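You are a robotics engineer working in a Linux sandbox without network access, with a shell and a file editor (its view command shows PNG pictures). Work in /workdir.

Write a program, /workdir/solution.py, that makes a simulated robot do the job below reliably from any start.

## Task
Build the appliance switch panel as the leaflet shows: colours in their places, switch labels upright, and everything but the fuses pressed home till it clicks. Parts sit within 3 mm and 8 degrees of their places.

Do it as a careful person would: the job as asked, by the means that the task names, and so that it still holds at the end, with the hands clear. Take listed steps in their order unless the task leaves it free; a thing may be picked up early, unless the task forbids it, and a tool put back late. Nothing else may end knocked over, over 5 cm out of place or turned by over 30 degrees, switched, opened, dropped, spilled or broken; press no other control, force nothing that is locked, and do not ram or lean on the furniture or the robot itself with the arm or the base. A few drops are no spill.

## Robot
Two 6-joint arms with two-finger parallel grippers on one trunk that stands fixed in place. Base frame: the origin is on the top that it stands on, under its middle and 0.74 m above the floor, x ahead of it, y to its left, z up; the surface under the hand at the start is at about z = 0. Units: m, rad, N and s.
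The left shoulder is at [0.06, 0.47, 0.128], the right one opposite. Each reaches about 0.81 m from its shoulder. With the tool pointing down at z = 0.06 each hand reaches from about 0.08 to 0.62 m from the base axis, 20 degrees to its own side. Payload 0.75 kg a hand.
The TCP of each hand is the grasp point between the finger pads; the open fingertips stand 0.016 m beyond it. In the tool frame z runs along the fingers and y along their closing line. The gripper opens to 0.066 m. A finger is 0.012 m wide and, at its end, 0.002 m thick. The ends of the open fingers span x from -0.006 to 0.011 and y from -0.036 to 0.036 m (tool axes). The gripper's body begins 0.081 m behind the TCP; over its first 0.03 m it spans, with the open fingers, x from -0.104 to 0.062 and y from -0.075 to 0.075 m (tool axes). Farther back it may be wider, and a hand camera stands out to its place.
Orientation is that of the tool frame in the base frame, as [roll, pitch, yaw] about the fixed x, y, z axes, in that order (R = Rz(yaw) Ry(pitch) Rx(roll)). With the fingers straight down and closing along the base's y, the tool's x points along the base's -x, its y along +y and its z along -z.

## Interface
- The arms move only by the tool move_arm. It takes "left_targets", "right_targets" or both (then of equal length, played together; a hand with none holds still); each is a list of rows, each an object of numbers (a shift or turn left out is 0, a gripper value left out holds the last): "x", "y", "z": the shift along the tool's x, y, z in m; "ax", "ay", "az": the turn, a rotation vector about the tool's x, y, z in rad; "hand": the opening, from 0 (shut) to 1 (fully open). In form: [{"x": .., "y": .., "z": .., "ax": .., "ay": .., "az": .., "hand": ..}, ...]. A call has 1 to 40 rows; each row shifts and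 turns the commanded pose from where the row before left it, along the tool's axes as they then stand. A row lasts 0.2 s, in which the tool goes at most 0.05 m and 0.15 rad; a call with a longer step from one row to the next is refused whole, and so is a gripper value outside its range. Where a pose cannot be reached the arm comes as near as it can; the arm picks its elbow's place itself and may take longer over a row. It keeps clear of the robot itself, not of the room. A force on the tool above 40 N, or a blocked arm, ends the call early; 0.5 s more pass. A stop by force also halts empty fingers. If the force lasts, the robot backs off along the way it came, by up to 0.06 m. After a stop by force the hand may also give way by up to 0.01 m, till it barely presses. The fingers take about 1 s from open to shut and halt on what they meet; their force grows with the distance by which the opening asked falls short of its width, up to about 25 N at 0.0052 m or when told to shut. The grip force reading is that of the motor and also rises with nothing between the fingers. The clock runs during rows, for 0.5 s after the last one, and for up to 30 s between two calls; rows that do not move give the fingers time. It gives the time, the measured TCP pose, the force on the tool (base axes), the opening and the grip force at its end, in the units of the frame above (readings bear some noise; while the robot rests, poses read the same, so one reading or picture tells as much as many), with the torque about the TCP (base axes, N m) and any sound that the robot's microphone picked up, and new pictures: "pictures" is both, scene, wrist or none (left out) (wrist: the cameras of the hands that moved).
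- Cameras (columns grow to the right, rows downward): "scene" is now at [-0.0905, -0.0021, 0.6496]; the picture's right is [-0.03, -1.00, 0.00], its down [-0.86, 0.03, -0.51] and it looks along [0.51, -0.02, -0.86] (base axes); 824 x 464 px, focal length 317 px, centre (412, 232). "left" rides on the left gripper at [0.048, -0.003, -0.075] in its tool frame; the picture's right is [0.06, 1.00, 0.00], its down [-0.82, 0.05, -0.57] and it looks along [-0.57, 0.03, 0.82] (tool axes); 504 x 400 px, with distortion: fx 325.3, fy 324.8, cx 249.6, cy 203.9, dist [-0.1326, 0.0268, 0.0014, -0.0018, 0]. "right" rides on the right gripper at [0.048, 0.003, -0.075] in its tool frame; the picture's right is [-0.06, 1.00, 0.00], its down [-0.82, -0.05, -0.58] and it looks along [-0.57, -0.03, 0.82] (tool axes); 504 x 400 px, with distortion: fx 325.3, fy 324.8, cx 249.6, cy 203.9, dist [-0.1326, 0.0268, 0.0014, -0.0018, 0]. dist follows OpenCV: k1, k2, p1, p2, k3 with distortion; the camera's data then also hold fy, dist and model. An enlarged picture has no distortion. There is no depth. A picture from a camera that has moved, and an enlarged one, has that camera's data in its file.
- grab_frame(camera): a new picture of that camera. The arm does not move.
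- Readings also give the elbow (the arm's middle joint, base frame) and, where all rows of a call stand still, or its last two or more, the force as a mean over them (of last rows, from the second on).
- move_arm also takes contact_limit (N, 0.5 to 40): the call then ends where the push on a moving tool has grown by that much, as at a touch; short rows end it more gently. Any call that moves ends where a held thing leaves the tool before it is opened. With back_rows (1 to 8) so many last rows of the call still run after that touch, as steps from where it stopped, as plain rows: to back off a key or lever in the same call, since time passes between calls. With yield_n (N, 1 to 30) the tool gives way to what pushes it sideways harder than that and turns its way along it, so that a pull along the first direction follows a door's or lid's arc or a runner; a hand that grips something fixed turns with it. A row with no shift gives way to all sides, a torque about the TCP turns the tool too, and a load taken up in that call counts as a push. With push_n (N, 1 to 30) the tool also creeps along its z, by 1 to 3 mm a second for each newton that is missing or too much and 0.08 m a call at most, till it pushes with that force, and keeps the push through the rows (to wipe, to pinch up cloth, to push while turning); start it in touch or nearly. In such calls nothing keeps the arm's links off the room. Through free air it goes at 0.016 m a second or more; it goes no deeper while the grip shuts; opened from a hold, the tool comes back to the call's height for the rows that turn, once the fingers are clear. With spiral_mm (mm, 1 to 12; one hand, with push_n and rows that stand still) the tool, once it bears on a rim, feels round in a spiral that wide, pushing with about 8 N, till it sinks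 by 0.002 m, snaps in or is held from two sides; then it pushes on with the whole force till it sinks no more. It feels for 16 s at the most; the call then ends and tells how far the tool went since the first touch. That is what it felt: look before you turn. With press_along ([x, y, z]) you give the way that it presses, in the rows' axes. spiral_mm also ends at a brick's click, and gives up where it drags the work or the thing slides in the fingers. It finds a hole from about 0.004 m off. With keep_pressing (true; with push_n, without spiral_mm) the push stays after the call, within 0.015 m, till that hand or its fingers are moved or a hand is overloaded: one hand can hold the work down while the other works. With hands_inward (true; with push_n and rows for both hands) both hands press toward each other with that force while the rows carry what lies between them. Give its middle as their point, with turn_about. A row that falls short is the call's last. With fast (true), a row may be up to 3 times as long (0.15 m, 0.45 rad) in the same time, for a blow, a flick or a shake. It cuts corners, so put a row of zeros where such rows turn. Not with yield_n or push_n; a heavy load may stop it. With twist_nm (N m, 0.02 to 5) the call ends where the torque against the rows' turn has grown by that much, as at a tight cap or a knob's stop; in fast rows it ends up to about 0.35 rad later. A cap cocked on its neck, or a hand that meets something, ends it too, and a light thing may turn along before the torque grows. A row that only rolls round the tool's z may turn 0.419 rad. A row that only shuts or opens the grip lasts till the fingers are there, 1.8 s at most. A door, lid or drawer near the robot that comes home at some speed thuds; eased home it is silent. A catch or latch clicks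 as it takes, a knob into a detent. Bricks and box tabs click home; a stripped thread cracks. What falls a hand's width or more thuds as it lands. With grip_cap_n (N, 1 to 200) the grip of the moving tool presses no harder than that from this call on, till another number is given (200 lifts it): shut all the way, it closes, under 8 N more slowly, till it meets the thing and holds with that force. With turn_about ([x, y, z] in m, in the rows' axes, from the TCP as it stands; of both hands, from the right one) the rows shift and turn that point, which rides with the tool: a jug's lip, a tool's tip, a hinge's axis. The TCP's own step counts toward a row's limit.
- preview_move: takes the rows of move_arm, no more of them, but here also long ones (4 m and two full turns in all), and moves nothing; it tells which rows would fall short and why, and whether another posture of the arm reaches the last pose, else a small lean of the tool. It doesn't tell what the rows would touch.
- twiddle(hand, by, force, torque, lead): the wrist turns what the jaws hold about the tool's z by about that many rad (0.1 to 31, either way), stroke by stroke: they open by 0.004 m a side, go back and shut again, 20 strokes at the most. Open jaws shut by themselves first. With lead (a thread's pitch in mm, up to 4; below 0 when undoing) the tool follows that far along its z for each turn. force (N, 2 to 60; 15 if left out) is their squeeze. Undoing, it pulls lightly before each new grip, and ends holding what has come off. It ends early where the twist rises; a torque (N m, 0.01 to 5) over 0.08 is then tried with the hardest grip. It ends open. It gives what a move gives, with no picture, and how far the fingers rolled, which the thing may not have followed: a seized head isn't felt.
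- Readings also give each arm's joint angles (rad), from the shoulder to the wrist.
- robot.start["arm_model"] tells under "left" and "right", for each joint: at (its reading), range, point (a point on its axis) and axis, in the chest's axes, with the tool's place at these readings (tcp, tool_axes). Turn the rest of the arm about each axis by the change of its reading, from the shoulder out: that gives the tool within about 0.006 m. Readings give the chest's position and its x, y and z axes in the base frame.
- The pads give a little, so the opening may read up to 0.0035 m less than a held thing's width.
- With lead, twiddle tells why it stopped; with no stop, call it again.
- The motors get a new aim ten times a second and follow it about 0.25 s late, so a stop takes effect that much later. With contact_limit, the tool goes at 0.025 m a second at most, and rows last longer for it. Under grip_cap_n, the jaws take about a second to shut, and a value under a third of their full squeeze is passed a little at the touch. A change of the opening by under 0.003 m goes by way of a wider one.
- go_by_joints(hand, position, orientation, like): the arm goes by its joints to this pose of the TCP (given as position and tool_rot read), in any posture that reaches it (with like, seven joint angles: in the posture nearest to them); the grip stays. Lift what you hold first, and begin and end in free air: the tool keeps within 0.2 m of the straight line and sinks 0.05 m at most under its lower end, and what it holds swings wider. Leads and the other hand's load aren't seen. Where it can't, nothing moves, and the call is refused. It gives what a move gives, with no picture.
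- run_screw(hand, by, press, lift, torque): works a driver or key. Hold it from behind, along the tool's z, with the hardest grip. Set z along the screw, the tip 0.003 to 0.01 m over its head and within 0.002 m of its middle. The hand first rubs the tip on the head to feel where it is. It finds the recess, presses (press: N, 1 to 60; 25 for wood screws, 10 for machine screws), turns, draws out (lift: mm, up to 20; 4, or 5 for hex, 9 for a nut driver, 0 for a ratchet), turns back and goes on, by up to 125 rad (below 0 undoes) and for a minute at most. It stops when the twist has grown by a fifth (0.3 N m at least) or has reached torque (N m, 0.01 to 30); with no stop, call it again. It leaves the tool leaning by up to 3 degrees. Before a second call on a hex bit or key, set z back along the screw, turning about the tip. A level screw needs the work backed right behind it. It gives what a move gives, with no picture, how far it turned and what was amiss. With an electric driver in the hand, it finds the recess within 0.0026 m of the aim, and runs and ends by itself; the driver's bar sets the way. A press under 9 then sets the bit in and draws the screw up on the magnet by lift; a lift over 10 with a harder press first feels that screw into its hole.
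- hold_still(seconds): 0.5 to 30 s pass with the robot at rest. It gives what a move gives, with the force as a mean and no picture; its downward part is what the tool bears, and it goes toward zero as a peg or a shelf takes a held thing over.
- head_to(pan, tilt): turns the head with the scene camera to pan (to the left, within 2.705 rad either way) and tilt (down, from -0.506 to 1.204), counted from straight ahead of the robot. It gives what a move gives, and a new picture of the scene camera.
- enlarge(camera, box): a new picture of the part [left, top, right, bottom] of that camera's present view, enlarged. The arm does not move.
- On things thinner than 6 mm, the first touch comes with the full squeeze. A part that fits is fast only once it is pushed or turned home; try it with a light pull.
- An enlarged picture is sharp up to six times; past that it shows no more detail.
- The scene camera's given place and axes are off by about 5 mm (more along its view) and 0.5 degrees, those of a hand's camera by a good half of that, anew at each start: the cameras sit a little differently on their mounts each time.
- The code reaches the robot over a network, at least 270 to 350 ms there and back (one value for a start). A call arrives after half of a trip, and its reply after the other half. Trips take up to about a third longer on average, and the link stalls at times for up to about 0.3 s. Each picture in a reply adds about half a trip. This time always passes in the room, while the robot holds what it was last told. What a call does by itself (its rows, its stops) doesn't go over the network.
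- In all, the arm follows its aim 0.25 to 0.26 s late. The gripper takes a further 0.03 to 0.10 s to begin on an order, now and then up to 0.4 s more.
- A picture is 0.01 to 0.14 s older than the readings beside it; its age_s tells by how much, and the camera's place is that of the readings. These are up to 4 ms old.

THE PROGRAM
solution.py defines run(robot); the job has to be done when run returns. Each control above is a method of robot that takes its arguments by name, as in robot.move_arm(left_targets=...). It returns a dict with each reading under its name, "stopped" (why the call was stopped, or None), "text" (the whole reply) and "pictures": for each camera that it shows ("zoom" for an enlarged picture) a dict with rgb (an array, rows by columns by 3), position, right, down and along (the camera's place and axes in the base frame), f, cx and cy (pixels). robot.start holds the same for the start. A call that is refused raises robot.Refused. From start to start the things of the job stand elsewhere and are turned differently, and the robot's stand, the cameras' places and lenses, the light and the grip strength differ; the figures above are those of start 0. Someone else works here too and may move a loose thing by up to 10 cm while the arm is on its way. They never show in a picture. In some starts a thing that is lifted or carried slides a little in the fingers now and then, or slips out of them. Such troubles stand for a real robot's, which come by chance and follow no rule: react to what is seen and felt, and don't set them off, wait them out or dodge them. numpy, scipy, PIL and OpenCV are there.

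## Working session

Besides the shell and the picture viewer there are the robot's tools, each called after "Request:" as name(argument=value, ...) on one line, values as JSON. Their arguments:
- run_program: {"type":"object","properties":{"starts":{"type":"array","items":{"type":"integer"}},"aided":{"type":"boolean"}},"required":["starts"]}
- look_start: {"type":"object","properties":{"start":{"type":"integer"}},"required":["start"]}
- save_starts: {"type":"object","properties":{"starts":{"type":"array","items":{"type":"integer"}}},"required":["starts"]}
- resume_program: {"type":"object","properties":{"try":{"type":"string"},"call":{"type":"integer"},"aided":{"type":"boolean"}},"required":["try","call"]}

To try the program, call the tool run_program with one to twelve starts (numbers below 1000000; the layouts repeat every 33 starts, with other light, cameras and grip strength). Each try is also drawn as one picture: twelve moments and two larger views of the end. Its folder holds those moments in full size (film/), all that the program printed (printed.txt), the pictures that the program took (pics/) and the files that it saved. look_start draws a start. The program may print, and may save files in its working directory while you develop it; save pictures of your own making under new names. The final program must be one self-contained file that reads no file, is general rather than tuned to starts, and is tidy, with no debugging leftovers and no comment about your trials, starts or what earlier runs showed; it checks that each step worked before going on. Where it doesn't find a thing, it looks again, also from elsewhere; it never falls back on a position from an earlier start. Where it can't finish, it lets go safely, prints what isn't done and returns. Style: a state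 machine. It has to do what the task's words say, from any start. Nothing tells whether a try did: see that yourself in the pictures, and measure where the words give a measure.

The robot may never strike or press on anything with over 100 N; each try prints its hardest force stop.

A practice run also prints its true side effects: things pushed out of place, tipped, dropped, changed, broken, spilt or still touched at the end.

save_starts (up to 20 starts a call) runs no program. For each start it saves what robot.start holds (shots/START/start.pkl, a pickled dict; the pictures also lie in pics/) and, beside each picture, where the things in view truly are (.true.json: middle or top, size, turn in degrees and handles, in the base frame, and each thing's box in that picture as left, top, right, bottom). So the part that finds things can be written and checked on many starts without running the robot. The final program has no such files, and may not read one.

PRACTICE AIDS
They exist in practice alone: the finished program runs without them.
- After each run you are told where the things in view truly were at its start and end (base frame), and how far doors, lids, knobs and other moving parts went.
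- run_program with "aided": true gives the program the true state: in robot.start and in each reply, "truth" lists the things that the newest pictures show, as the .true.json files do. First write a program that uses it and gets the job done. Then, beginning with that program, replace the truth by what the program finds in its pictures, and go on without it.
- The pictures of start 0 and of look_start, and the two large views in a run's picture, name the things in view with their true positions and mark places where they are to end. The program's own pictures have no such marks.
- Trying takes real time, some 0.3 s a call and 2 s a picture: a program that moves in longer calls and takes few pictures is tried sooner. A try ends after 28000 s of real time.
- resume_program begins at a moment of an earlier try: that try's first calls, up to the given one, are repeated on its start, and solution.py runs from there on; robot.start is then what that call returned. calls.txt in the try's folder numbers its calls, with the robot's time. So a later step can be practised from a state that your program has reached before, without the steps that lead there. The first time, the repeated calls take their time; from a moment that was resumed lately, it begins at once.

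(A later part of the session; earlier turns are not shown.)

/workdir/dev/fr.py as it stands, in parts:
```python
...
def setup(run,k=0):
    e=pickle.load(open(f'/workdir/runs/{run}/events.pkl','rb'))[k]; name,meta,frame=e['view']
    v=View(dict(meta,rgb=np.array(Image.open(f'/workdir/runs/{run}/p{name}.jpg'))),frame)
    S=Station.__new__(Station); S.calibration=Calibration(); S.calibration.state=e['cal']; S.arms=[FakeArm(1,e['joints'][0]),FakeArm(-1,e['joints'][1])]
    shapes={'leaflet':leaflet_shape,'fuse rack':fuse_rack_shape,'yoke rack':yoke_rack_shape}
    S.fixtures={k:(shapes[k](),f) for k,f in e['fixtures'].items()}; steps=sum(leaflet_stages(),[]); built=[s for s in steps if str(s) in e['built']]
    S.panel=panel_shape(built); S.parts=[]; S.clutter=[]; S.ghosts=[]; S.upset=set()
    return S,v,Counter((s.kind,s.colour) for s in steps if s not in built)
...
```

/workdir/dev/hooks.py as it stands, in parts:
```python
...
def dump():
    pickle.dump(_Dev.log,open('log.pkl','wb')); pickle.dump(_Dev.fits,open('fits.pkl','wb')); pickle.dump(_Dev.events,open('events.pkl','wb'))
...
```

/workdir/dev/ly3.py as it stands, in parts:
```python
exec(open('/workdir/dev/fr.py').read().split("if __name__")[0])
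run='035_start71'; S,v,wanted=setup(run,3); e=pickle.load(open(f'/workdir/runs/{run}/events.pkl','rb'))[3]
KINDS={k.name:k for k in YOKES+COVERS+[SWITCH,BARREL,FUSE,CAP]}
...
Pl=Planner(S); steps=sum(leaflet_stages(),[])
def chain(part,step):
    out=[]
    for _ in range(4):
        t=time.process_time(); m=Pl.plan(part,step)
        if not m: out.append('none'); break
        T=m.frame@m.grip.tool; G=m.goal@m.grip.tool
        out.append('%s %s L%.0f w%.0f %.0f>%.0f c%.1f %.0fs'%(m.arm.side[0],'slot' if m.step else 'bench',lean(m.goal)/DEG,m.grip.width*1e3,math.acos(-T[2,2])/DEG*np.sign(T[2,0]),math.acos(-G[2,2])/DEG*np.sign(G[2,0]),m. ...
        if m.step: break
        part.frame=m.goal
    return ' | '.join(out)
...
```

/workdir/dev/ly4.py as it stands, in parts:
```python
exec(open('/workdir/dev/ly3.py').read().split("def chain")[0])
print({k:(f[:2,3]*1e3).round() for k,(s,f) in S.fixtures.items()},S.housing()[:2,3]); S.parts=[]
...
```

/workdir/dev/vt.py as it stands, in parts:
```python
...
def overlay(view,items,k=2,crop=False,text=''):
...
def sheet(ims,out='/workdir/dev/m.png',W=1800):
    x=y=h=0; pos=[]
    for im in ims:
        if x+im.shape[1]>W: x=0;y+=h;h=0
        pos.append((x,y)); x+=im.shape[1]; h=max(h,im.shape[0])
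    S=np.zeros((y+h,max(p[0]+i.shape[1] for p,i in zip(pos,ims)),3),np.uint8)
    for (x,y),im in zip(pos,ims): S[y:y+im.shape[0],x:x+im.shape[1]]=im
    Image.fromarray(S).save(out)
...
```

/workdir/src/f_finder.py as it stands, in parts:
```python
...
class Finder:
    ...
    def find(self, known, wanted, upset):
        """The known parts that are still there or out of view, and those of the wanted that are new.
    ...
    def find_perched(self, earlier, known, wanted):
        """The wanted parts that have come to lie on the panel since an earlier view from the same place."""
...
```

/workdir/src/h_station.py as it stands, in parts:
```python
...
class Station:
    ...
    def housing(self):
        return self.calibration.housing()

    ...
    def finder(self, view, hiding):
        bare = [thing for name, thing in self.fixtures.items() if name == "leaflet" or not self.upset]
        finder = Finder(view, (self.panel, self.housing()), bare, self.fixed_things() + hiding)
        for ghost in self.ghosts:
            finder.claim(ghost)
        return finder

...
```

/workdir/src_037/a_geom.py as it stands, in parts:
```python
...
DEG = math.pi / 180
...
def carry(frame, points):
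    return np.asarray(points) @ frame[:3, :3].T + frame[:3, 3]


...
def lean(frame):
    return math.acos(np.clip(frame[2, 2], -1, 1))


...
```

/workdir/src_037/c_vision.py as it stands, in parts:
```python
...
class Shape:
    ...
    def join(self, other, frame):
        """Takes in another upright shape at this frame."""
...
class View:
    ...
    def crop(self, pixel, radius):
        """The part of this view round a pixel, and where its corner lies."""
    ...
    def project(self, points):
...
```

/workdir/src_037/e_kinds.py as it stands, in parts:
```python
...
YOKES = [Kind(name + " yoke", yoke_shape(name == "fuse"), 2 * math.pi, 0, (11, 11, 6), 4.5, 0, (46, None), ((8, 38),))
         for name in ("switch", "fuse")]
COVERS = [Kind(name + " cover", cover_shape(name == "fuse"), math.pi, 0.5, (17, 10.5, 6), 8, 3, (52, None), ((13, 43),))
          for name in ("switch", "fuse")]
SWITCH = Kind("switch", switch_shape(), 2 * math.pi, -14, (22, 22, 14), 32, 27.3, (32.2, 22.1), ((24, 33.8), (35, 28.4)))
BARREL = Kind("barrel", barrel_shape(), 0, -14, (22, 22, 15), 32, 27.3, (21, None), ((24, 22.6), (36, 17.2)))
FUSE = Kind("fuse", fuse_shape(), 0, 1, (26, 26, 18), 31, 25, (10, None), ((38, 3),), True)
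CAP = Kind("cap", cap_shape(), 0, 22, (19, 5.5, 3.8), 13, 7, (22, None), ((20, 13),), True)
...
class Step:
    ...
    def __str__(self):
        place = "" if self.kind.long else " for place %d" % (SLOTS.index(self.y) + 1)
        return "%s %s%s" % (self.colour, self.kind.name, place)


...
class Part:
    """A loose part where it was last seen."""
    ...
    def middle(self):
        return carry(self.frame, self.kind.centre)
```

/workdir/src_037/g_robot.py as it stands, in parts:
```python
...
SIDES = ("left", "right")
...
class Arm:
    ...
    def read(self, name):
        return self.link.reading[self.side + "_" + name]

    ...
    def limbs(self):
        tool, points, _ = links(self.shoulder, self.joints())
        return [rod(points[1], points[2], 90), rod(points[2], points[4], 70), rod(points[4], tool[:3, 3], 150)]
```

Request:
run_program(starts=[198,199,201,202,204,205,208,209,211,213,214,216])

```text
start 198: the program ran to its end; ended at 913 s after 333 calls; force stops 0; side effects: none; picture: runs/038_start198/film.png
truly, at the start (base frame, m): brown fuse middle [0.559, -0.363, 0.019], turned 42.0 degrees; black fuse middle [0.279, -0.433, 0.019], turned -34.0 degrees; brown fuse middle [0.329, -0.119, 0.019], turned 108.0 degrees; red fuse middle [0.541, -0.427, 0.019], turned 38.0 degrees; fuse yoke middle [0.365, 0.235, 0.018], turned -90.0 degrees; fuse cover middle [0.312, -0.305, 0.007], turned 103.0 degrees; switch yoke middle [0.285, 0.235, 0.018], turned -90.0 degrees; switch cover middle [0.549, -0.24, 0.007], turned 76.0 degrees; orange oven switch middle [0.239, 0.101, 0.02], turned 0.0 degrees; orange fuse barrel middle [0.302, 0.408, 0.021], turned -27.0 degrees; fuse cap middle [0.21, -0.103, 0.01], turned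 5.0 degrees; blue fridge switch middle [0.575, 0.217, 0.02], turned 7.0 degrees; blue fuse barrel middle [0.658, 0.311, 0.021], turned -176.0 degrees; fuse cap middle [0.211, -0.407, 0.01], turned -100.0 degrees; green washer switch middle [0.369, 0.443, 0.02], turned -157.0 degrees; green fuse barrel middle [0.082, 0.123, 0.021], turned -157.0 degrees
truly, at the end (base frame, m): black fuse middle [0.279, -0.433, 0.019], turned -34.0 degrees; brown fuse middle [0.329, -0.119, 0.019], turned 108.0 degrees; fuse yoke middle [0.377, 0.0, 0.056], turned -90.0 degrees; fuse cover middle [0.312, -0.305, 0.007], turned 103.0 degrees; switch yoke middle [0.303, 0.0, 0.056], turned -90.0 degrees; orange oven switch middle [0.303, 0.045, 0.058], turned -90.0 degrees; orange fuse barrel middle [0.302, 0.408, 0.021], turned -27.0 degrees; fuse cap middle [0.196, -0.041, 0.01], turned -23.0 degrees; blue fridge switch middle [0.303, 0.015, 0.058], turned -90.0 degrees; blue fuse barrel middle [0.658, 0.311, 0.021], turned -176.0 degrees; fuse cap middle [0.211, -0.407, 0.01], turned -100.0 degrees; green washer switch middle [0.303, -0.015, 0.058], turned -90.0 degrees; green fuse barrel middle [0.082, 0.123, 0.021], turned -157.0 degrees; fuse cap middle [0.156, -0.152, 0.01], turned 11.0 degrees; yellow hood switch middle [0.303, -0.045, 0.058], turned -90.0 degrees; yellow fuse barrel middle [0.33, 0.127, 0.021], turned 28.0 degrees
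DEV end

start 199: the program ran to its end; ended at 1048 s after 364 calls; force stops 0; side effects: none; picture: runs/038_start199/film.png
truly, at the start (base frame, m): brown fuse middle [0.208, -0.062, 0.019], turned 57.0 degrees; black fuse middle [0.205, -0.469, 0.019], turned 22.0 degrees; brown fuse middle [0.554, -0.348, 0.019], turned -23.0 degrees; red fuse middle [0.389, -0.442, 0.019], turned -14.0 degrees; fuse yoke middle [0.365, 0.135, 0.018], turned -90.0 degrees; fuse cover middle [0.378, -0.333, 0.007], turned -84.0 degrees; switch yoke middle [0.285, 0.135, 0.018], turned -90.0 degrees; switch cover middle [0.233, -0.307, 0.007], turned -105.0 degrees; orange oven switch middle [0.181, 0.114, 0.02], turned 85.0 degrees; orange fuse barrel middle [0.528, -0.011, 0.021], turned 106.0 degrees; fuse cap middle [0.294, -0.496, 0.01], turned 21.0 degrees; blue fridge switch middle [0.542, -0.139, 0.02], turned -150.0 degrees; blue fuse barrel middle [0.45, 0.272, 0.021], turned -32.0 degrees; fuse cap middle [0.534, -0.196, 0.01], turned 176.0 degrees; green washer switch middle [0.461, -0.136, 0.02], turned 28.0 degrees; green fuse barrel middle [0.108, 0.331, 0.021], turned -56.0 degrees
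truly, at the end (base frame, m): brown fuse middle [0.183, -0.02, 0.005], turned 92.0 degrees; black fuse middle [0.205, -0.469, 0.019], turned 22.0 degrees; brown fuse middle [0.554, -0.348, 0.019], turned -23.0 degrees; red fuse middle [0.389, -0.442, 0.019], turned -14.0 degrees; fuse yoke middle [0.377, -0.1, 0.056], turned -90.0 degrees; fuse cover middle [0.378, -0.333, 0.007], turned -84.0 degrees; switch yoke middle [0.303, -0.1, 0.056], turned -90.0 degrees; switch cover middle [0.233, -0.307, 0.007], turned -105.0 degrees; orange oven switch middle [0.303, -0.055, 0.058], turned -90.0 degrees; orange fuse barrel middle [0.528, -0.011, 0.021], turned 106.0 degrees; fuse cap middle [0.294, -0.496, 0.01], turned 21.0 degrees; blue fridge switch middle [0.303, -0.085, 0.058], turned -90.0 degrees; blue fuse barrel middle [0.45, 0.272, 0.021], turned -32.0 degrees; fuse cap middle [0.534, -0.196, 0.01], turned 176.0 degrees; green washer switch middle [0.34, -0.102, 0.074], turned -140.0 degrees; green fuse barrel middle [0.108, 0.331, 0.021], turned -56.0 degrees
DEV end

start 201: the program ran to its end; ended at 919 s after 285 calls; force stops 0; side effects: none; picture: runs/038_start201/film.png
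truly, at the start (base frame, m): brown fuse middle [0.315, -0.263, 0.019], turned 172.0 degrees; black fuse middle [0.436, -0.08, 0.019], turned 139.0 degrees; brown fuse middle [0.548, -0.301, 0.019], turned 80.0 degrees; red fuse middle [0.501, -0.273, 0.019], turned 134.0 degrees; fuse yoke middle [0.362, 0.122, 0.018], turned -91.0 degrees; fuse cover middle [0.367, -0.333, 0.007], turned 92.0 degrees; switch yoke middle [0.295, 0.148, 0.018], turned -90.0 degrees; switch cover middle [0.221, -0.38, 0.007], turned -8.0 degrees; orange oven switch middle [0.469, 0.4, 0.02], turned -84.0 degrees; orange fuse barrel middle [0.118, 0.248, 0.021], turned -101.0 degrees; fuse cap middle [0.514, -0.465, 0.01], turned -20.0 degrees; blue fridge switch middle [0.467, 0.041, 0.02], turned -83.0 degrees; blue fuse barrel middle [0.494, 0.22, 0.021], turned 145.0 degrees; fuse cap middle [0.362, -0.533, 0.01], turned 39.0 degrees; green washer switch middle [0.533, -0.049, 0.02], turned 49.0 degrees; green fuse barrel middle [0.205, 0.013, 0.021], turned -137.0 degrees
truly, at the end (base frame, m): brown fuse middle [0.315, -0.263, 0.019], turned 172.0 degrees; black fuse middle [0.436, -0.08, 0.019], turned 139.0 degrees; brown fuse middle [0.548, -0.301, 0.019], turned 80.0 degrees; red fuse middle [0.501, -0.273, 0.019], turned 134.0 degrees; fuse yoke middle [0.37, 0.017, 0.041], turned -115.0 degrees; fuse cover middle [0.472, -0.231, 0.026], turned 52.0 degrees; switch yoke middle [0.303, -0.1, 0.056], turned -90.0 degrees; switch cover middle [0.221, -0.38, 0.007], turned -8.0 degrees; orange oven switch middle [0.469, 0.4, 0.02], turned -84.0 degrees; orange fuse barrel middle [0.118, 0.248, 0.021], turned -101.0 degrees; fuse cap middle [0.514, -0.465, 0.01], turned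 -20.0 degrees; blue fridge switch middle [0.467, 0.041, 0.02], turned -83.0 degrees; blue fuse barrel middle [0.494, 0.22, 0.021], turned 145.0 degrees; fuse cap middle [0.362, -0.533, 0.01], turned 39.0 degrees; green washer switch middle [0.346, -0.089, 0.072], turned -62.0 degrees; green fuse barrel middle [0.375, -0.113, 0.036], turned -173.0 degrees
DEV end

start 202: the program ran to its end; ended at 1037 s after 417 calls; force stops 0; side effects: none; picture: runs/038_start202/film.png
truly, at the start (base frame, m): brown fuse middle [0.437, -0.179, 0.019], turned -142.0 degrees; black fuse middle [0.397, -0.23, 0.019], turned -107.0 degrees; brown fuse middle [0.266, -0.411, 0.019], turned -100.0 degrees; red fuse middle [0.402, -0.342, 0.019], turned -50.0 degrees; fuse yoke middle [0.247, 0.184, 0.018], turned -91.0 degrees; fuse cover middle [0.491, -0.437, 0.007], turned 72.0 degrees; switch yoke middle [0.185, 0.185, 0.018], turned -90.0 degrees; switch cover middle [0.076, -0.275, 0.007], turned 140.0 degrees; orange oven switch middle [0.342, -0.085, 0.02], turned 3.0 degrees; orange fuse barrel middle [0.388, 0.216, 0.021], turned -96.0 degrees; fuse cap middle [0.209, -0.302, 0.01], turned 65.0 degrees; blue fridge switch middle [0.366, 0.309, 0.02], turned -76.0 degrees; blue fuse barrel middle [0.24, 0.413, 0.021], turned 14.0 degrees; fuse cap middle [0.387, -0.186, 0.01], turned -116.0 degrees; green washer switch middle [0.408, 0.028, 0.02], turned -56.0 degrees; green fuse barrel middle [0.241, 0.334, 0.021], turned -44.0 degrees
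truly, at the end (base frame, m): brown fuse middle [0.233, 0.021, 0.057], turned -169.0 degrees; black fuse middle [0.397, -0.23, 0.019], turned -107.0 degrees; red fuse middle [0.402, -0.342, 0.019], turned -50.0 degrees; fuse yoke middle [0.277, -0.05, 0.056], turned -90.0 degrees; fuse cover middle [0.277, -0.05, 0.059], turned 90.0 degrees; switch yoke middle [0.203, -0.05, 0.056], turned -90.0 degrees; switch cover middle [0.076, -0.275, 0.007], turned 140.0 degrees; orange oven switch middle [0.342, -0.085, 0.02], turned 3.0 degrees; orange fuse barrel middle [0.277, -0.005, 0.059], turned -105.0 degrees; fuse cap middle [0.277, -0.005, 0.084], turned 88.0 degrees; blue fridge switch middle [0.366, 0.309, 0.02], turned -76.0 degrees; blue fuse barrel middle [0.24, 0.413, 0.021], turned 14.0 degrees; fuse cap middle [0.277, -0.065, 0.084], turned -116.0 degrees; green washer switch middle [0.408, 0.028, 0.02], turned -56.0 degrees; green fuse barrel middle [0.277, -0.065, 0.059], turned -30.0 degrees; fuse cap middle [0.276, -0.036, 0.072], turned 145.0 degrees
DEV end

start 204: the program ran to its end; ended at 1301 s after 561 calls; force stops 0; side effects: grid cap oven is still touched; picture: runs/038_start204/film.png
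truly, at the start (base frame, m): brown fuse middle [0.425, -0.256, 0.019], turned -175.0 degrees; black fuse middle [0.351, -0.257, 0.019], turned 74.0 degrees; brown fuse middle [0.214, -0.585, 0.019], turned -163.0 degrees; red fuse middle [0.311, -0.512, 0.019], turned -63.0 degrees; fuse yoke middle [0.315, 0.135, 0.018], turned -90.0 degrees; fuse cover middle [0.283, -0.39, 0.007], turned 83.0 degrees; switch yoke middle [0.235, 0.135, 0.018], turned -90.0 degrees; switch cover middle [0.14, -0.3, 0.007], turned 112.0 degrees; orange oven switch middle [0.498, -0.225, 0.02], turned 110.0 degrees; orange fuse barrel middle [0.424, -0.11, 0.021], turned -49.0 degrees; fuse cap middle [0.272, -0.504, 0.01], turned -96.0 degrees; blue fridge switch middle [0.108, -0.117, 0.02], turned 147.0 degrees; blue fuse barrel middle [0.26, 0.254, 0.021], turned -101.0 degrees; fuse cap middle [0.553, -0.516, 0.01], turned 40.0 degrees; green washer switch middle [0.372, 0.296, 0.02], turned 151.0 degrees; green fuse barrel middle [0.433, 0.281, 0.021], turned -93.0 degrees
truly, at the end (base frame, m): brown fuse middle [0.428, -0.072, 0.005], turned -130.0 degrees; black fuse middle [0.351, -0.257, 0.019], turned 74.0 degrees; brown fuse middle [0.327, -0.055, 0.072], turned -60.0 degrees; red fuse middle [0.311, -0.512, 0.019], turned -63.0 degrees; fuse yoke middle [0.327, -0.1, 0.056], turned -90.0 degrees; fuse cover middle [0.327, -0.1, 0.059], turned 90.0 degrees; switch yoke middle [0.253, -0.1, 0.056], turned -90.0 degrees; switch cover middle [0.14, -0.3, 0.007], turned 112.0 degrees; orange oven switch middle [0.498, -0.225, 0.02], turned 110.0 degrees; orange fuse barrel middle [0.327, -0.055, 0.059], turned -36.0 degrees; fuse cap middle [0.327, -0.055, 0.084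], turned -16.0 degrees; blue fridge switch middle [0.108, -0.117, 0.02], turned 147.0 degrees; blue fuse barrel middle [0.327, -0.085, 0.059], turned -116.0 degrees; fuse cap middle [0.809, -0.286, 0.006], turned 179.0 degrees; green washer switch middle [0.372, 0.296, 0.02], turned 151.0 degrees; green fuse barrel middle [0.433, 0.281, 0.021], turned -93.0 degrees
DEV end

start 205: the program ran to its end; ended at 1027 s after 432 calls; force stops 0; side effects: none; picture: runs/038_start205/film.png
truly, at the start (base frame, m): brown fuse middle [0.318, -0.496, 0.019], turned -178.0 degrees; black fuse middle [0.557, -0.297, 0.019], turned 167.0 degrees; brown fuse middle [0.259, -0.385, 0.019], turned -31.0 degrees; red fuse middle [0.392, -0.179, 0.019], turned -90.0 degrees; fuse yoke middle [0.365, 0.235, 0.018], turned -90.0 degrees; fuse cover middle [0.141, -0.047, 0.007], turned -87.0 degrees; switch yoke middle [0.285, 0.235, 0.018], turned -90.0 degrees; switch cover middle [0.09, -0.307, 0.007], turned 58.0 degrees; orange oven switch middle [0.577, 0.234, 0.02], turned -114.0 degrees; orange fuse barrel middle [0.286, 0.448, 0.021], turned 35.0 degrees; fuse cap middle [0.318, -0.123, 0.01], turned 14.0 degrees; blue fridge switch middle [0.49, 0.308, 0.02], turned 60.0 degrees; blue fuse barrel middle [0.113, 0.341, 0.021], turned -159.0 degrees; fuse cap middle [0.257, -0.464, 0.01], turned -3.0 degrees; green washer switch middle [0.227, 0.094, 0.02], turned 69.0 degrees; green fuse barrel middle [0.453, 0.407, 0.021], turned 40.0 degrees
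truly, at the end (base frame, m): brown fuse middle [0.344, 0.005, 0.067], turned 76.0 degrees; black fuse middle [0.557, -0.297, 0.019], turned 167.0 degrees; red fuse middle [0.392, -0.179, 0.019], turned -90.0 degrees; fuse yoke middle [0.377, 0.0, 0.056], turned -90.0 degrees; fuse cover middle [0.377, 0.0, 0.059], turned -90.0 degrees; switch yoke middle [0.303, 0.0, 0.056], turned -90.0 degrees; switch cover middle [0.09, -0.307, 0.007], turned 58.0 degrees; orange oven switch middle [0.577, 0.234, 0.02], turned -114.0 degrees; orange fuse barrel middle [0.377, 0.045, 0.059], turned -21.0 degrees; fuse cap middle [0.377, 0.045, 0.084], turned -16.0 degrees; blue fridge switch middle [0.49, 0.308, 0.02], turned 60.0 degrees; blue fuse barrel middle [0.113, 0.341, 0.021], turned -159.0 degrees; fuse cap middle [0.257, -0.464, 0.01], turned -3.0 degrees; green washer switch middle [0.227, 0.094, 0.02], turned 69.0 degrees; green fuse barrel middle [0.453, 0.407, 0.021], turned 40.0 degrees; fuse cap middle [0.377, 0.017, 0.072], turned 158.0 degrees
DEV end

start 208: the program ran to its end; ended at 1183 s after 493 calls; force stops 0; side effects: none; picture: runs/038_start208/film.png
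truly, at the start (base frame, m): brown fuse middle [0.144, -0.06, 0.019], turned 72.0 degrees; black fuse middle [0.266, -0.485, 0.019], turned 150.0 degrees; brown fuse middle [0.115, -0.185, 0.019], turned 124.0 degrees; red fuse middle [0.266, -0.405, 0.019], turned -136.0 degrees; fuse yoke middle [0.315, 0.085, 0.018], turned -90.0 degrees; fuse cover middle [0.327, -0.554, 0.007], turned -88.0 degrees; switch yoke middle [0.235, 0.085, 0.018], turned -90.0 degrees; switch cover middle [0.053, -0.321, 0.007], turned 136.0 degrees; orange oven switch middle [0.307, 0.262, 0.02], turned -79.0 degrees; orange fuse barrel middle [0.483, 0.044, 0.021], turned -177.0 degrees; fuse cap middle [0.408, -0.225, 0.01], turned -155.0 degrees; blue fridge switch middle [0.137, 0.258, 0.02], turned -16.0 degrees; blue fuse barrel middle [0.436, -0.037, 0.021], turned 169.0 degrees; fuse cap middle [0.445, -0.558, 0.01], turned -153.0 degrees; green washer switch middle [0.268, 0.321, 0.02], turned -148.0 degrees; green fuse barrel middle [0.51, 0.253, 0.021], turned -8.0 degrees
truly, at the end (base frame, m): brown fuse middle [0.144, -0.06, 0.019], turned 72.0 degrees; black fuse middle [0.266, -0.485, 0.019], turned 150.0 degrees; brown fuse middle [0.115, -0.185, 0.019], turned 124.0 degrees; fuse yoke middle [0.327, -0.15, 0.056], turned -90.0 degrees; fuse cover middle [0.327, -0.15, 0.059], turned 90.0 degrees; switch yoke middle [0.253, -0.15, 0.056], turned -90.0 degrees; switch cover middle [0.053, -0.321, 0.007], turned 136.0 degrees; orange oven switch middle [0.307, 0.262, 0.02], turned -79.0 degrees; orange fuse barrel middle [0.483, 0.044, 0.021], turned -177.0 degrees; fuse cap middle [0.327, -0.195, 0.084], turned -81.0 degrees; blue fridge switch middle [0.137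, 0.258, 0.02], turned -16.0 degrees; blue fuse barrel middle [0.436, -0.037, 0.021], turned 169.0 degrees; fuse cap middle [0.523, -0.01, 0.011], turned -158.0 degrees; green washer switch middle [0.268, 0.321, 0.02], turned -148.0 degrees; green fuse barrel middle [0.327, -0.165, 0.059], turned -121.0 degrees; fuse cap middle [0.327, -0.165, 0.084], turned -85.0 degrees
DEV end

start 209: the program ran to its end; ended at 997 s after 406 calls; force stops 0; side effects: none; picture: runs/038_start209/film.png
truly, at the start (base frame, m): brown fuse middle [0.226, -0.248, 0.019], turned 155.0 degrees; black fuse middle [0.306, -0.506, 0.019], turned -111.0 degrees; brown fuse middle [0.227, -0.305, 0.019], turned 166.0 degrees; red fuse middle [0.36, -0.203, 0.019], turned 88.0 degrees; fuse yoke middle [0.265, 0.135, 0.018], turned -90.0 degrees; fuse cover middle [0.476, -0.34, 0.007], turned 88.0 degrees; switch yoke middle [0.185, 0.135, 0.018], turned -90.0 degrees; switch cover middle [0.038, -0.182, 0.007], turned 21.0 degrees; orange oven switch middle [0.314, 0.343, 0.02], turned -56.0 degrees; orange fuse barrel middle [0.343, 0.144, 0.021], turned 57.0 degrees; fuse cap middle [0.203, -0.6, 0.01], turned -6.0 degrees; blue fridge switch middle [0.354, -0.063, 0.02], turned -176.0 degrees; blue fuse barrel middle [0.458, 0.309, 0.021], turned 84.0 degrees; fuse cap middle [0.177, -0.291, 0.01], turned -54.0 degrees; green washer switch middle [0.346, 0.035, 0.02], turned -125.0 degrees; green fuse barrel middle [0.153, 0.297, 0.021], turned 2.0 degrees
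truly, at the end (base frame, m): brown fuse middle [0.226, -0.248, 0.019], turned 155.0 degrees; black fuse middle [0.241, -0.084, 0.057], turned -178.0 degrees; brown fuse middle [0.227, -0.305, 0.019], turned 166.0 degrees; red fuse middle [0.36, -0.203, 0.019], turned 88.0 degrees; fuse yoke middle [0.277, -0.1, 0.056], turned -90.0 degrees; fuse cover middle [0.277, -0.1, 0.059], turned 90.0 degrees; switch yoke middle [0.203, -0.1, 0.056], turned -90.0 degrees; switch cover middle [0.038, -0.182, 0.007], turned 21.0 degrees; orange oven switch middle [0.314, 0.343, 0.02], turned -56.0 degrees; orange fuse barrel middle [0.277, -0.055, 0.059], turned 31.0 degrees; fuse cap middle [0.277, -0.085, 0.084], turned 127.0 degrees; blue fridge switch middle [0.356, -0.063, 0.02], turned -176.0 degrees; blue fuse barrel middle [0.277, -0.085, 0.059], turned 29.0 degrees; fuse cap middle [0.277, -0.055, 0.084], turned -53.0 degrees; green washer switch middle [0.346, 0.035, 0.02], turned -125.0 degrees; green fuse barrel middle [0.153, 0.297, 0.021], turned 2.0 degrees
DEV end

start 211: the program ran to its end; ended at 1301 s after 368 calls; force stops 0; side effects: grid fuse cover is still touched; picture: runs/038_start211/film.png
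truly, at the start (base frame, m): brown fuse middle [0.343, -0.003, 0.019], turned 62.0 degrees; black fuse middle [0.405, -0.332, 0.019], turned -44.0 degrees; brown fuse middle [0.235, -0.129, 0.019], turned -96.0 degrees; red fuse middle [0.4, -0.161, 0.019], turned 157.0 degrees; fuse yoke middle [0.265, 0.235, 0.018], turned -90.0 degrees; fuse cover middle [0.328, -0.491, 0.007], turned 30.0 degrees; switch yoke middle [0.185, 0.235, 0.018], turned -90.0 degrees; switch cover middle [0.129, -0.316, 0.007], turned -8.0 degrees; orange oven switch middle [0.088, 0.048, 0.02], turned 112.0 degrees; orange fuse barrel middle [0.391, 0.205, 0.021], turned -128.0 degrees; fuse cap middle [0.138, -0.105, 0.01], turned 59.0 degrees; blue fridge switch middle [0.414, -0.06, 0.02], turned -73.0 degrees; blue fuse barrel middle [0.384, 0.363, 0.021], turned -16.0 degrees; fuse cap middle [0.07, -0.129, 0.01], turned 49.0 degrees; green washer switch middle [0.253, 0.347, 0.02], turned 122.0 degrees; green fuse barrel middle [0.217, 0.48, 0.021], turned 162.0 degrees
truly, at the end (base frame, m): brown fuse middle [0.343, -0.003, 0.019], turned 62.0 degrees; black fuse middle [0.405, -0.332, 0.019], turned -44.0 degrees; brown fuse middle [0.235, -0.129, 0.019], turned -96.0 degrees; red fuse middle [0.4, -0.161, 0.019], turned 157.0 degrees; fuse yoke middle [0.283, 0.044, 0.062], turned -64.0 degrees; fuse cover middle [0.276, 0.0, 0.069], turned -91.0 degrees; switch yoke middle [0.203, 0.0, 0.056], turned -90.0 degrees; switch cover middle [0.129, -0.316, 0.007], turned -8.0 degrees; orange oven switch middle [0.088, 0.048, 0.02], turned 112.0 degrees; orange fuse barrel middle [0.391, 0.205, 0.021], turned -128.0 degrees; fuse cap middle [0.138, -0.105, 0.01], turned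 59.0 degrees; blue fridge switch middle [0.414, -0.06, 0.02], turned -73.0 degrees; blue fuse barrel middle [0.384, 0.363, 0.021], turned -16.0 degrees; fuse cap middle [0.07, -0.129, 0.01], turned 49.0 degrees; green washer switch middle [0.253, 0.347, 0.02], turned 122.0 degrees; green fuse barrel middle [0.217, 0.48, 0.021], turned 162.0 degrees
DEV end

start 213: the program ran to its end; ended at 933 s after 282 calls; force stops 0; side effects: none; picture: runs/038_start213/film.png
truly, at the start (base frame, m): brown fuse middle [0.488, -0.233, 0.019], turned -167.0 degrees; black fuse middle [0.243, -0.253, 0.019], turned -38.0 degrees; brown fuse middle [0.34, -0.171, 0.019], turned -122.0 degrees; red fuse middle [0.454, -0.019, 0.019], turned 129.0 degrees; fuse yoke middle [0.315, 0.185, 0.018], turned -90.0 degrees; fuse cover middle [0.588, -0.366, 0.007], turned 116.0 degrees; switch yoke middle [0.235, 0.185, 0.018], turned -90.0 degrees; switch cover middle [0.102, -0.163, 0.007], turned 79.0 degrees; orange oven switch middle [0.491, 0.156, 0.02], turned 112.0 degrees; orange fuse barrel middle [0.295, 0.333, 0.021], turned -69.0 degrees; fuse cap middle [0.277, -0.347, 0.01], turned -66.0 degrees; blue fridge switch middle [0.293, -0.272, 0.02], turned 8.0 degrees; blue fuse barrel middle [0.272, 0.447, 0.021], turned -49.0 degrees; fuse cap middle [0.193, -0.309, 0.01], turned 61.0 degrees; green washer switch middle [0.227, 0.36, 0.02], turned -124.0 degrees; green fuse barrel middle [0.462, 0.34, 0.021], turned -79.0 degrees
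truly, at the end (base frame, m): brown fuse middle [0.488, -0.233, 0.019], turned -167.0 degrees; black fuse middle [0.243, -0.253, 0.019], turned -38.0 degrees; brown fuse middle [0.34, -0.171, 0.019], turned -122.0 degrees; red fuse middle [0.454, -0.019, 0.019], turned 129.0 degrees; fuse yoke middle [0.313, -0.035, 0.055], turned -68.0 degrees; fuse cover middle [0.344, -0.054, 0.067], turned -100.0 degrees; switch yoke middle [0.253, -0.05, 0.056], turned -90.0 degrees; switch cover middle [0.102, -0.163, 0.007], turned 79.0 degrees; orange oven switch middle [0.258, -0.018, 0.072], turned 57.0 degrees; orange fuse barrel middle [0.344, -0.011, 0.063], turned -77.0 degrees; fuse cap middle [0.277, -0.347, 0.01], turned -66.0 degrees; blue fridge switch middle [0.293, -0.272, 0.02], turned 8.0 degrees; blue fuse barrel middle [0.272, 0.447, 0.021], turned -49.0 degrees; fuse cap middle [0.193, -0.309, 0.01], turned 61.0 degrees; green washer switch middle [0.227, 0.36, 0.02], turned -124.0 degrees; green fuse barrel middle [0.462, 0.34, 0.021], turned -79.0 degrees
DEV end

start 214: the program ran to its end; ended at 1301 s after 400 calls; force stops 0; side effects: grid barrel hood is still touched; picture: runs/038_start214/film.png
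truly, at the start (base frame, m): brown fuse middle [0.388, -0.404, 0.019], turned -95.0 degrees; black fuse middle [0.44, -0.177, 0.019], turned -66.0 degrees; brown fuse middle [0.489, -0.187, 0.019], turned -69.0 degrees; red fuse middle [0.549, -0.195, 0.019], turned 117.0 degrees; fuse yoke middle [0.365, 0.135, 0.018], turned -90.0 degrees; fuse cover middle [0.34, -0.57, 0.007], turned -25.0 degrees; switch yoke middle [0.285, 0.135, 0.018], turned -90.0 degrees; switch cover middle [0.176, -0.296, 0.007], turned 143.0 degrees; orange oven switch middle [0.197, 0.318, 0.02], turned 145.0 degrees; orange fuse barrel middle [0.522, 0.159, 0.021], turned 157.0 degrees; fuse cap middle [0.331, -0.468, 0.01], turned 24.0 degrees; blue fridge switch middle [0.451, -0.106, 0.02], turned 35.0 degrees; blue fuse barrel middle [0.279, 0.4, 0.021], turned -172.0 degrees; fuse cap middle [0.305, -0.239, 0.01], turned 45.0 degrees; green washer switch middle [0.452, -0.049, 0.02], turned -131.0 degrees; green fuse barrel middle [0.587, 0.186, 0.021], turned -18.0 degrees
truly, at the end (base frame, m): brown fuse middle [0.388, -0.404, 0.019], turned -95.0 degrees; black fuse middle [0.44, -0.177, 0.019], turned -66.0 degrees; fuse yoke middle [0.381, -0.075, 0.056], turned -91.0 degrees; fuse cover middle [0.34, -0.57, 0.007], turned -25.0 degrees; switch yoke middle [0.303, -0.1, 0.056], turned -90.0 degrees; switch cover middle [0.176, -0.296, 0.007], turned 143.0 degrees; orange oven switch middle [0.197, 0.318, 0.02], turned 145.0 degrees; orange fuse barrel middle [0.522, 0.159, 0.021], turned 157.0 degrees; fuse cap middle [0.331, -0.468, 0.01], turned 24.0 degrees; blue fridge switch middle [0.451, -0.106, 0.02], turned 35.0 degrees; blue fuse barrel middle [0.279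, 0.4, 0.021], turned -172.0 degrees; fuse cap middle [0.305, -0.239, 0.01], turned 45.0 degrees; green washer switch middle [0.452, -0.049, 0.02], turned -131.0 degrees; green fuse barrel middle [0.587, 0.186, 0.021], turned -18.0 degrees; fuse cap middle [0.38, -0.248, 0.01], turned -119.0 degrees; yellow hood switch middle [0.116, 0.172, 0.02], turned -82.0 degrees
DEV end

start 216: the program ran to its end; ended at 1314 s after 392 calls; force stops 0; side effects: none; picture: runs/038_start216/film.png
truly, at the start (base frame, m): brown fuse middle [0.448, -0.454, 0.019], turned 29.0 degrees; black fuse middle [0.387, -0.135, 0.019], turned -156.0 degrees; brown fuse middle [0.242, -0.03, 0.019], turned 135.0 degrees; red fuse middle [0.521, -0.036, 0.019], turned 83.0 degrees; fuse yoke middle [0.365, 0.235, 0.018], turned -90.0 degrees; fuse cover middle [0.214, -0.391, 0.007], turned 21.0 degrees; switch yoke middle [0.285, 0.235, 0.018], turned -90.0 degrees; switch cover middle [0.104, -0.209, 0.007], turned 55.0 degrees; orange oven switch middle [0.568, 0.406, 0.02], turned -10.0 degrees; orange fuse barrel middle [0.473, 0.308, 0.021], turned -93.0 degrees; fuse cap middle [0.512, -0.107, 0.01], turned -169.0 degrees; blue fridge switch middle [0.231, 0.437, 0.02], turned -170.0 degrees; blue fuse barrel middle [0.317, 0.452, 0.021], turned -60.0 degrees; fuse cap middle [0.39, -0.271, 0.01], turned 127.0 degrees; green washer switch middle [0.482, 0.245, 0.02], turned -115.0 degrees; green fuse barrel middle [0.524, 0.319, 0.021], turned 175.0 degrees
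truly, at the end (base frame, m): brown fuse middle [0.448, -0.454, 0.019], turned 29.0 degrees; black fuse middle [0.387, -0.135, 0.019], turned -156.0 degrees; brown fuse middle [0.242, -0.03, 0.019], turned 135.0 degrees; red fuse middle [0.521, -0.036, 0.019], turned 83.0 degrees; fuse yoke middle [0.377, 0.0, 0.056], turned -90.0 degrees; fuse cover middle [0.214, -0.391, 0.007], turned 21.0 degrees; switch yoke middle [0.303, 0.0, 0.056], turned -90.0 degrees; switch cover middle [0.104, -0.209, 0.007], turned 55.0 degrees; orange oven switch middle [0.346, 0.055, 0.075], turned -90.0 degrees; orange fuse barrel middle [0.473, 0.308, 0.021], turned -93.0 degrees; fuse cap middle [0.512, -0.107, 0.01], turned -169.0 degrees; blue fridge switch middle [0.303, 0.015, 0.058], turned -90.0 degrees; blue fuse barrel middle [0.317, 0.452, 0.021], turned -60.0 degrees; fuse cap middle [0.39, -0.271, 0.01], turned 127.0 degrees; green washer switch middle [0.303, -0.015, 0.058], turned -90.0 degrees; green fuse barrel middle [0.524, 0.319, 0.021], turned 175.0 degrees
DEV end
```

```bash
cd /workdir; cp -r src src_038; for d in runs/038_*; do echo "=== $d"; grep -E "## (variant|DROPPED|REGRIPPED|FAILED|EXC|astray)|inspect > audit" $d/log.txt | sed -e 's/inspect > audit.*/BUILT/' -e 's/\.0\b//g' -e "s/ for place / /g" -e 's/## //' | uniq -c -f1 | awk '{$1=($1>1?$1"x":""); print}' | cut -c1-130 | grep -v BUILT | head -16; done
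```

```text
=== runs/038_start198
 [0] variant 0 ['blue switch 2', 'orange switch 1', 'green switch 3']
 [155] DROPPED blue switch 2 [-24. 19. 105.] t 422
 [163] astray [('switch', 'blue', 2, '0.80', [319, 21, 78])]
 [170] REGRIPPED blue switch 2 t 491
 [210] DROPPED orange switch 1 [-41. 48. 112.] t 573
 [218] astray [('switch', 'orange', 1, '0.74', [302, 51, 78])]
 [225] REGRIPPED orange switch 1 t 639
 [269] DROPPED green switch 3 [-36. -11. 113.] t 733
 [277] astray [('switch', 'green', 83, '0.81', [199, -80, 13])]
 [308] REGRIPPED green switch 3 t 865
=== runs/038_start199
 [0] variant 0 ['orange switch 1', 'blue switch 2', 'green switch 3']
 [163] DROPPED orange switch 1 [-43. 59. 112.] t 436
 [171] astray [('switch', 'orange', 0, '0.83', [298, -43, 82])]
 [178] REGRIPPED orange switch 1 t 503
 [220] DROPPED blue switch 2 [ -0. 16. 112.] t 584
 [228] astray [('switch', 'blue', 174, '0.73', [370, -49, 79])]
3x [250] astray [('switch', 'blue', 82, '0.84', [169, -67, 11]), ('fuse', 'brown', 89, '0.91', [184, -19, 6])]
 [302] astray [('fuse', 'brown', 89, '0.91', [184, -19, 6])]
 [311] REGRIPPED blue switch 2 t 932
 [345] astray [('fuse', 'brown', 89, '0.91', [184, -19, 6])]
 [354] DROPPED green switch 3 [-10. -16. 110.] t 1018
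 [362] astray [('fuse', 'brown', 89, '0.91', [184, -19, 6]), ('switch', 'green', 79, '0.82', [344, -102, 72])]
 [364] FAILED green switch 3 t 1048
=== runs/038_start201
 [0] variant 4 ['grey fuse yoke', 'green barrel 3', 'white fuse cover', 'green switch 3']
 [87] DROPPED grey fuse yoke [ 39. 15. 143.] t 294
 [95] astray [('fuse yoke', 'grey', 8, '0.51', [359, 7, 58])]
 [106] astray [('fuse yoke', 'grey', 0, '0.48', [354, 2, 58])]
 [117] astray [('fuse yoke', 'grey', 0, '0.49', [354, 2, 58])]
 [128] astray [('fuse yoke', 'grey', 0, '0.49', [354, -3, 58])]
 [134] FAILED grey fuse yoke t 486
 [152] DROPPED green barrel 3 [ 34. -12. 112.] t 528
2x [160] astray [('barrel', 'green', 89, '0.48', [351, -108, 63])]
4x [182] astray [('barrel', 'green', 88, '0.48', [351, -107, 63])]
 [224] astray [('barrel', 'green', 88, '0.49', [351, -107, 63])]
 [228] FAILED green barrel 3 t 755
 [245] DROPPED white fuse cover [ 47. -70. 136.] t 794
 [255] FAILED white fuse cover t 826
 [275] DROPPED green switch 3 [ 7. 4. 103.] t 876
 [285] FAILED green switch 3 t 919
=== runs/038_start202
 [0] variant 3 ['black cap 3', 'brown fuse 1', 'black cap 1']
 [231] DROPPED black cap 3 [ 43. -15. 134.] t 594
 [246] REGRIPPED black cap 3 t 627
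 [307] DROPPED brown fuse 1 [ 41. 43. 114.] t 766
 [315] astray [('fuse', 'brown', 92, '0.91', [238, 20, 56])]
 [322] REGRIPPED brown fuse 1 t 797
 [341] astray [('fuse', 'brown', 92, '0.91', [238, 20, 56])]
 [352] DROPPED black cap 1 [ 48. 22. 132.] t 878
2x [360] astray [('cap', 'black', 90, '0.87', [403, -167, 6]), ('fuse', 'brown', 92, '0.91', [238, 20, 56]), ('cap', 'black', 75, 
 [377] REGRIPPED black cap 1 t 942
=== runs/038_start204
 [0] variant 3 ['black cap 2', 'brown fuse 1', 'black cap 1']
 [264] DROPPED black cap 2 [ 45. 9. 130.] t 664
 [280] REGRIPPED black cap 2 t 697
 [342] DROPPED brown fuse 1 [ 50. 26. 114.] t 837
 [350] astray [('fuse', 'brown', 89, '0.78', [401, -85, 5])]
 [358] REGRIPPED brown fuse 1 t 869
 [390] astray [('fuse', 'brown', 89, '0.78', [401, -85, 5])]
 [399] DROPPED black cap 1 [ 41. 42. 130.] t 959
 [407] astray [('fuse', 'brown', 89, '0.78', [401, -85, 5])]
 [416] REGRIPPED black cap 1 t 1002
=== runs/038_start205
 [0] variant 3 ['black cap 4', 'brown fuse 1', 'black cap 1']
 [247] DROPPED black cap 4 [ 39. -47. 134.] t 602
 [262] REGRIPPED black cap 4 t 634
 [326] DROPPED brown fuse 1 [ 46. 22. 117.] t 774
 [334] astray [('fuse', 'brown', 98, '0.83', [331, -9, 59])]
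 [341] REGRIPPED brown fuse 1 t 809
 [364] astray [('fuse', 'brown', 98, '0.83', [331, -9, 59])]
 [375] DROPPED black cap 1 [ 38. 44. 122.] t 887
 [383] astray [('fuse', 'brown', 98, '0.83', [331, -9, 59]), ('cap', 'black', 102, '0.73', [370, 16, 77])]
 [391] REGRIPPED black cap 1 t 925
=== runs/038_start208
 [0] variant 3 ['black cap 3', 'red fuse 4', 'black cap 4']
 [303] DROPPED black cap 3 [ 43. -22. 134.] t 750
 [311] astray [('cap', 'black', 91, '0.90', [523, -6, 10])]
 [318] REGRIPPED black cap 3 t 784
 [366] astray [('cap', 'black', 91, '0.90', [523, -6, 10])]
 [377] DROPPED red fuse 4 [ 36. -67. 114.] t 913
 [385] astray [('cap', 'black', 91, '0.90', [523, -6, 10]), ('fuse', 'red', 93, '0.61', [323, -199, 82])]
 [397] REGRIPPED red fuse 4 t 972
 [422] astray [('cap', 'black', 91, '0.90', [523, -6, 10])]
 [432] DROPPED black cap 4 [ 5. -42. 132.] t 1044
 [440] astray [('cap', 'black', 91, '0.90', [523, -6, 10]), ('cap', 'black', 86, '0.76', [247, -191, 70])]
 [447] REGRIPPED black cap 4 t 1081
=== runs/038_start209
 [0] variant 3 ['black cap 1', 'black fuse 2', 'black cap 2']
 [235] DROPPED black cap 1 [ 43. 37. 132.] t 602
 [252] REGRIPPED black cap 1 t 642
 [296] astray [('cap', 'black', 88, '0.75', [334, -68, 12])]
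 [306] DROPPED black fuse 2 [ 39. 14. 111.] t 771
 [314] astray [('cap', 'black', 88, '0.75', [334, -68, 12]), ('fuse', 'black', 92, '0.81', [245, -84, 56])]
 [316] FAILED black fuse 2 t 796
 [323] astray [('cap', 'black', 88, '0.75', [334, -68, 12])]
 [333] DROPPED black cap 2 [ 37. 14. 127.] t 836
 [341] astray [('cap', 'black', 88, '0.75', [334, -68, 12])]
 [351] astray [('cap', 'black', 88, '0.75', [334, -68, 12]), ('cap', 'black', 8, '0.90', [280, -84, 83])]
 [364] REGRIPPED black cap 2 t 905
=== runs/038_start211
 [0] variant 4 ['grey fuse yoke', 'yellow barrel 4', 'white fuse cover', 'yellow switch 4']
 [86] DROPPED grey fuse yoke [ 41. 35. 138.] t 286
 [94] astray [('fuse yoke', 'grey', 9, '0.97', [269, 37, 61])]
 [97] FAILED grey fuse yoke t 349
 [113] DROPPED yellow barrel 4 [ 49. -36. 112.] t 387
 [124] FAILED yellow barrel 4 t 423
 [141] DROPPED white fuse cover [ 37. -0. 137.] t 464
 [149] astray [('fuse cover', 'white', 1, '0.83', [288, -2, 58])]
 [159] REGRIPPED white fuse cover t 538
 [238] astray [('fuse cover', 'white', 9, '0.83', [278, -3, 70]), ('fuse', 'brown', 94, '0.75', [235, 10, 56])]
 [245] REGRIPPED white fuse cover t 871
 [317] astray [('fuse', 'brown', 94, '0.75', [235, 10, 56])]
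 [325] REGRIPPED white fuse cover t 1139
=== runs/038_start213
 [0] variant 4 ['grey fuse yoke', 'orange barrel 1', 'white fuse cover', 'orange switch 1']
 [84] DROPPED grey fuse yoke [ 41. 30. 138.] t 276
 [92] astray [('fuse yoke', 'grey', 1, '0.61', [252, -49, 63])]
 [98] FAILED grey fuse yoke t 342
 [125] DROPPED orange barrel 1 [ 35. 57. 113.] t 399
2x [133] astray [('barrel', 'orange', 81, '0.66', [338, -11, 65])]
3x [157] astray [('barrel', 'orange', 80, '0.66', [338, -11, 64])]
 [191] FAILED orange barrel 1 t 606
 [207] DROPPED white fuse cover [ 48. -4. 137.] t 644
 [218] FAILED white fuse cover t 681
 [236] DROPPED orange switch 1 [-40. 45. 108.] t 723
4x [244] astray [('switch', 'orange', 83, '0.83', [256, -17, 72])]
 [282] FAILED orange switch 1 t 932
=== runs/038_start214
 [0] variant 4 ['grey fuse yoke', 'yellow barrel 4', 'white fuse cover', 'yellow switch 4']
 [86] DROPPED grey fuse yoke [ 40. 17. 140.] t 281
 [94] astray [('fuse yoke', 'grey', 0, '0.96', [379, -82, 56])]
 [96] FAILED grey fuse yoke t 314
 [134] DROPPED yellow barrel 4 [ 21. -33. 110.] t 404
 [142] astray [('barrel', 'yellow', 0, '0.85', [367, -136, 73])]
 [151] REGRIPPED yellow barrel 4 t 442
 [220] REGRIPPED yellow barrel 4 t 673
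 [288] REGRIPPED yellow barrel 4 t 906
 [357] REGRIPPED yellow barrel 4 t 1140
=== runs/038_start216
 [0] variant 0 ['blue switch 2', 'orange switch 1', 'yellow switch 4']
 [155] DROPPED blue switch 2 [-12. 73. 114.] t 421
 [163] astray [('switch', 'blue', 81, '0.76', [404, 173, 11])]
 [198] REGRIPPED blue switch 2 t 563
 [237] DROPPED orange switch 1 [-15. 53. 110.] t 647
 [248] FAILED orange switch 1 t 689
 [264] DROPPED yellow switch 4 [ 58. -56. 111.] t 726
 [282] astray [('switch', 'yellow', 84, '0.67', [450, -58, 18])]
```

```bash
cd /workdir && cat > dev/pe.py <<'EOF'
exec(open('/workdir/dev/fr.py').read().split("if __name__")[0])
KINDS={k.name:k for k in YOKES+COVERS+[SWITCH,BARREL,FUSE,CAP]}
exec(open('/workdir/dev/ly3.py').read().split("def chain")[1].split("def job")[0].join(['def chain','']))
CASES=[(199,362),(201,95),(211,94),(213,92),(214,94),(209,314),(216,245),(202,315),(205,334),(208,440),(205,383),(216,282)]
def load(start,n):
    run='038_start%d'%start; E=pickle.load(open(f'/workdir/runs/{run}/events.pkl','rb')); k=min(range(len(E)),key=lambda i:abs(E[i]['n']-n))
    k0=min(i for i in range(k+1) if E[i]['built']==E[k]['built'])
    _,v0,_=setup(run,k0); S,v,wanted=setup(run,k); e=E[k]
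    for a,s in zip(S.arms,SIDES): a.side=s
    return S,v0,v,wanted,[Part(KINDS[n],c,f) for n,c,f in e['known']]
def case(a):
    global Pl
    S,v0,v,wanted,known=load(*a)
    F=S.finder(v,S.arms[0].limbs()+S.arms[1].limbs()); S.parts=F.find(known,wanted,S.upset); miss=wanted-Counter((p.kind,p.colour) for p in S.parts)
    t=time.process_time(); ps=F.find_perched(v0,S.parts,miss); out='%s %s %.0fs '%(a,[(k.name,c) for k,c in miss],time.process_time()-t)
    for p in ps:
        out+='\n    %s %s %.2f %s lean %.0f low %.0f '%(p.colour,p.kind.name,p.score,(p.middle()*1e3).round(),lean(p.frame)/DEG,carry(p.frame,p.kind.corners)[:,2].min()*1e3)
    c,_=v.crop(v.project(S.housing()[:3,3])[0],175); im=overlay(c,[(p.kind.shape,p.frame,F.blockers) for p in ps],1.28,text=str(a))
    pickle.dump([(p.kind.name,p.colour,p.frame) for p in ps+S.parts],open('/tmp/case%d_%d.pkl'%a,'wb'))
    return out,im
if sys.argv[0].endswith('pe.py'):
    R=mp.Pool(2).map(case,[CASES[int(i)] for i in sys.argv[1:]] or CASES,1); sheet([im for _,im in R]); print('\n'.join(o for o,_ in R))
EOF
time python3 dev/pe.py; grep -h "held False" -B12 runs/03[0-57]_*/log.txt runs/02*/log.txt | grep -E "plan > approach" | awk '{print $6,$7,$8}' | sed 's/->//' | awk '{print $2,$3}' | sort | uniq -c
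```

```text
(199, 362) [('switch', 'green')] 9s 
    green switch 0.82 [ 344. -102.   72.] lean 79 low 50 
(201, 95) [('fuse yoke', 'grey')] 4s 
    grey fuse yoke 0.51 [358.   7.  58.] lean 8 low 50 
(211, 94) [('fuse yoke', 'grey')] 4s 
    grey fuse yoke 0.97 [269.  37.  61.] lean 9 low 50 
(213, 92) [('fuse yoke', 'grey')] 4s 
    grey fuse yoke 0.60 [253. -49.  62.] lean 0 low 58 
(214, 94) [('fuse yoke', 'grey')] 3s 
    grey fuse yoke 0.96 [379. -82.  56.] lean 0 low 52 
(209, 314) [('fuse', 'black')] 1s 
    black fuse 0.83 [245. -84.  55.] lean 92 low 50 
(216, 245) [('switch', 'orange')] 8s 
(202, 315) [('fuse', 'brown')] 1s 
    brown fuse 0.90 [238.  20.  56.] lean 92 low 50 
(205, 334) [('fuse', 'brown')] 1s 
    brown fuse 0.85 [331.  -9.  59.] lean 98 low 52 
(208, 440) [('cap', 'black')] 1s 
    black cap 0.76 [ 247. -191.   70.] lean 86 low 58 
(205, 383) [('cap', 'black')] 1s 
    black cap 0.73 [370.  16.  77.] lean 102 low 64 
(216, 282) [('switch', 'orange'), ('switch', 'yellow')] 30s 
    yellow switch 0.80 [457. -62.  20.] lean 2 low -0 
      4 fuse cover
      2 switch 
real	1m32.406s
user	2m29.546s
sys	0m2.316s
```

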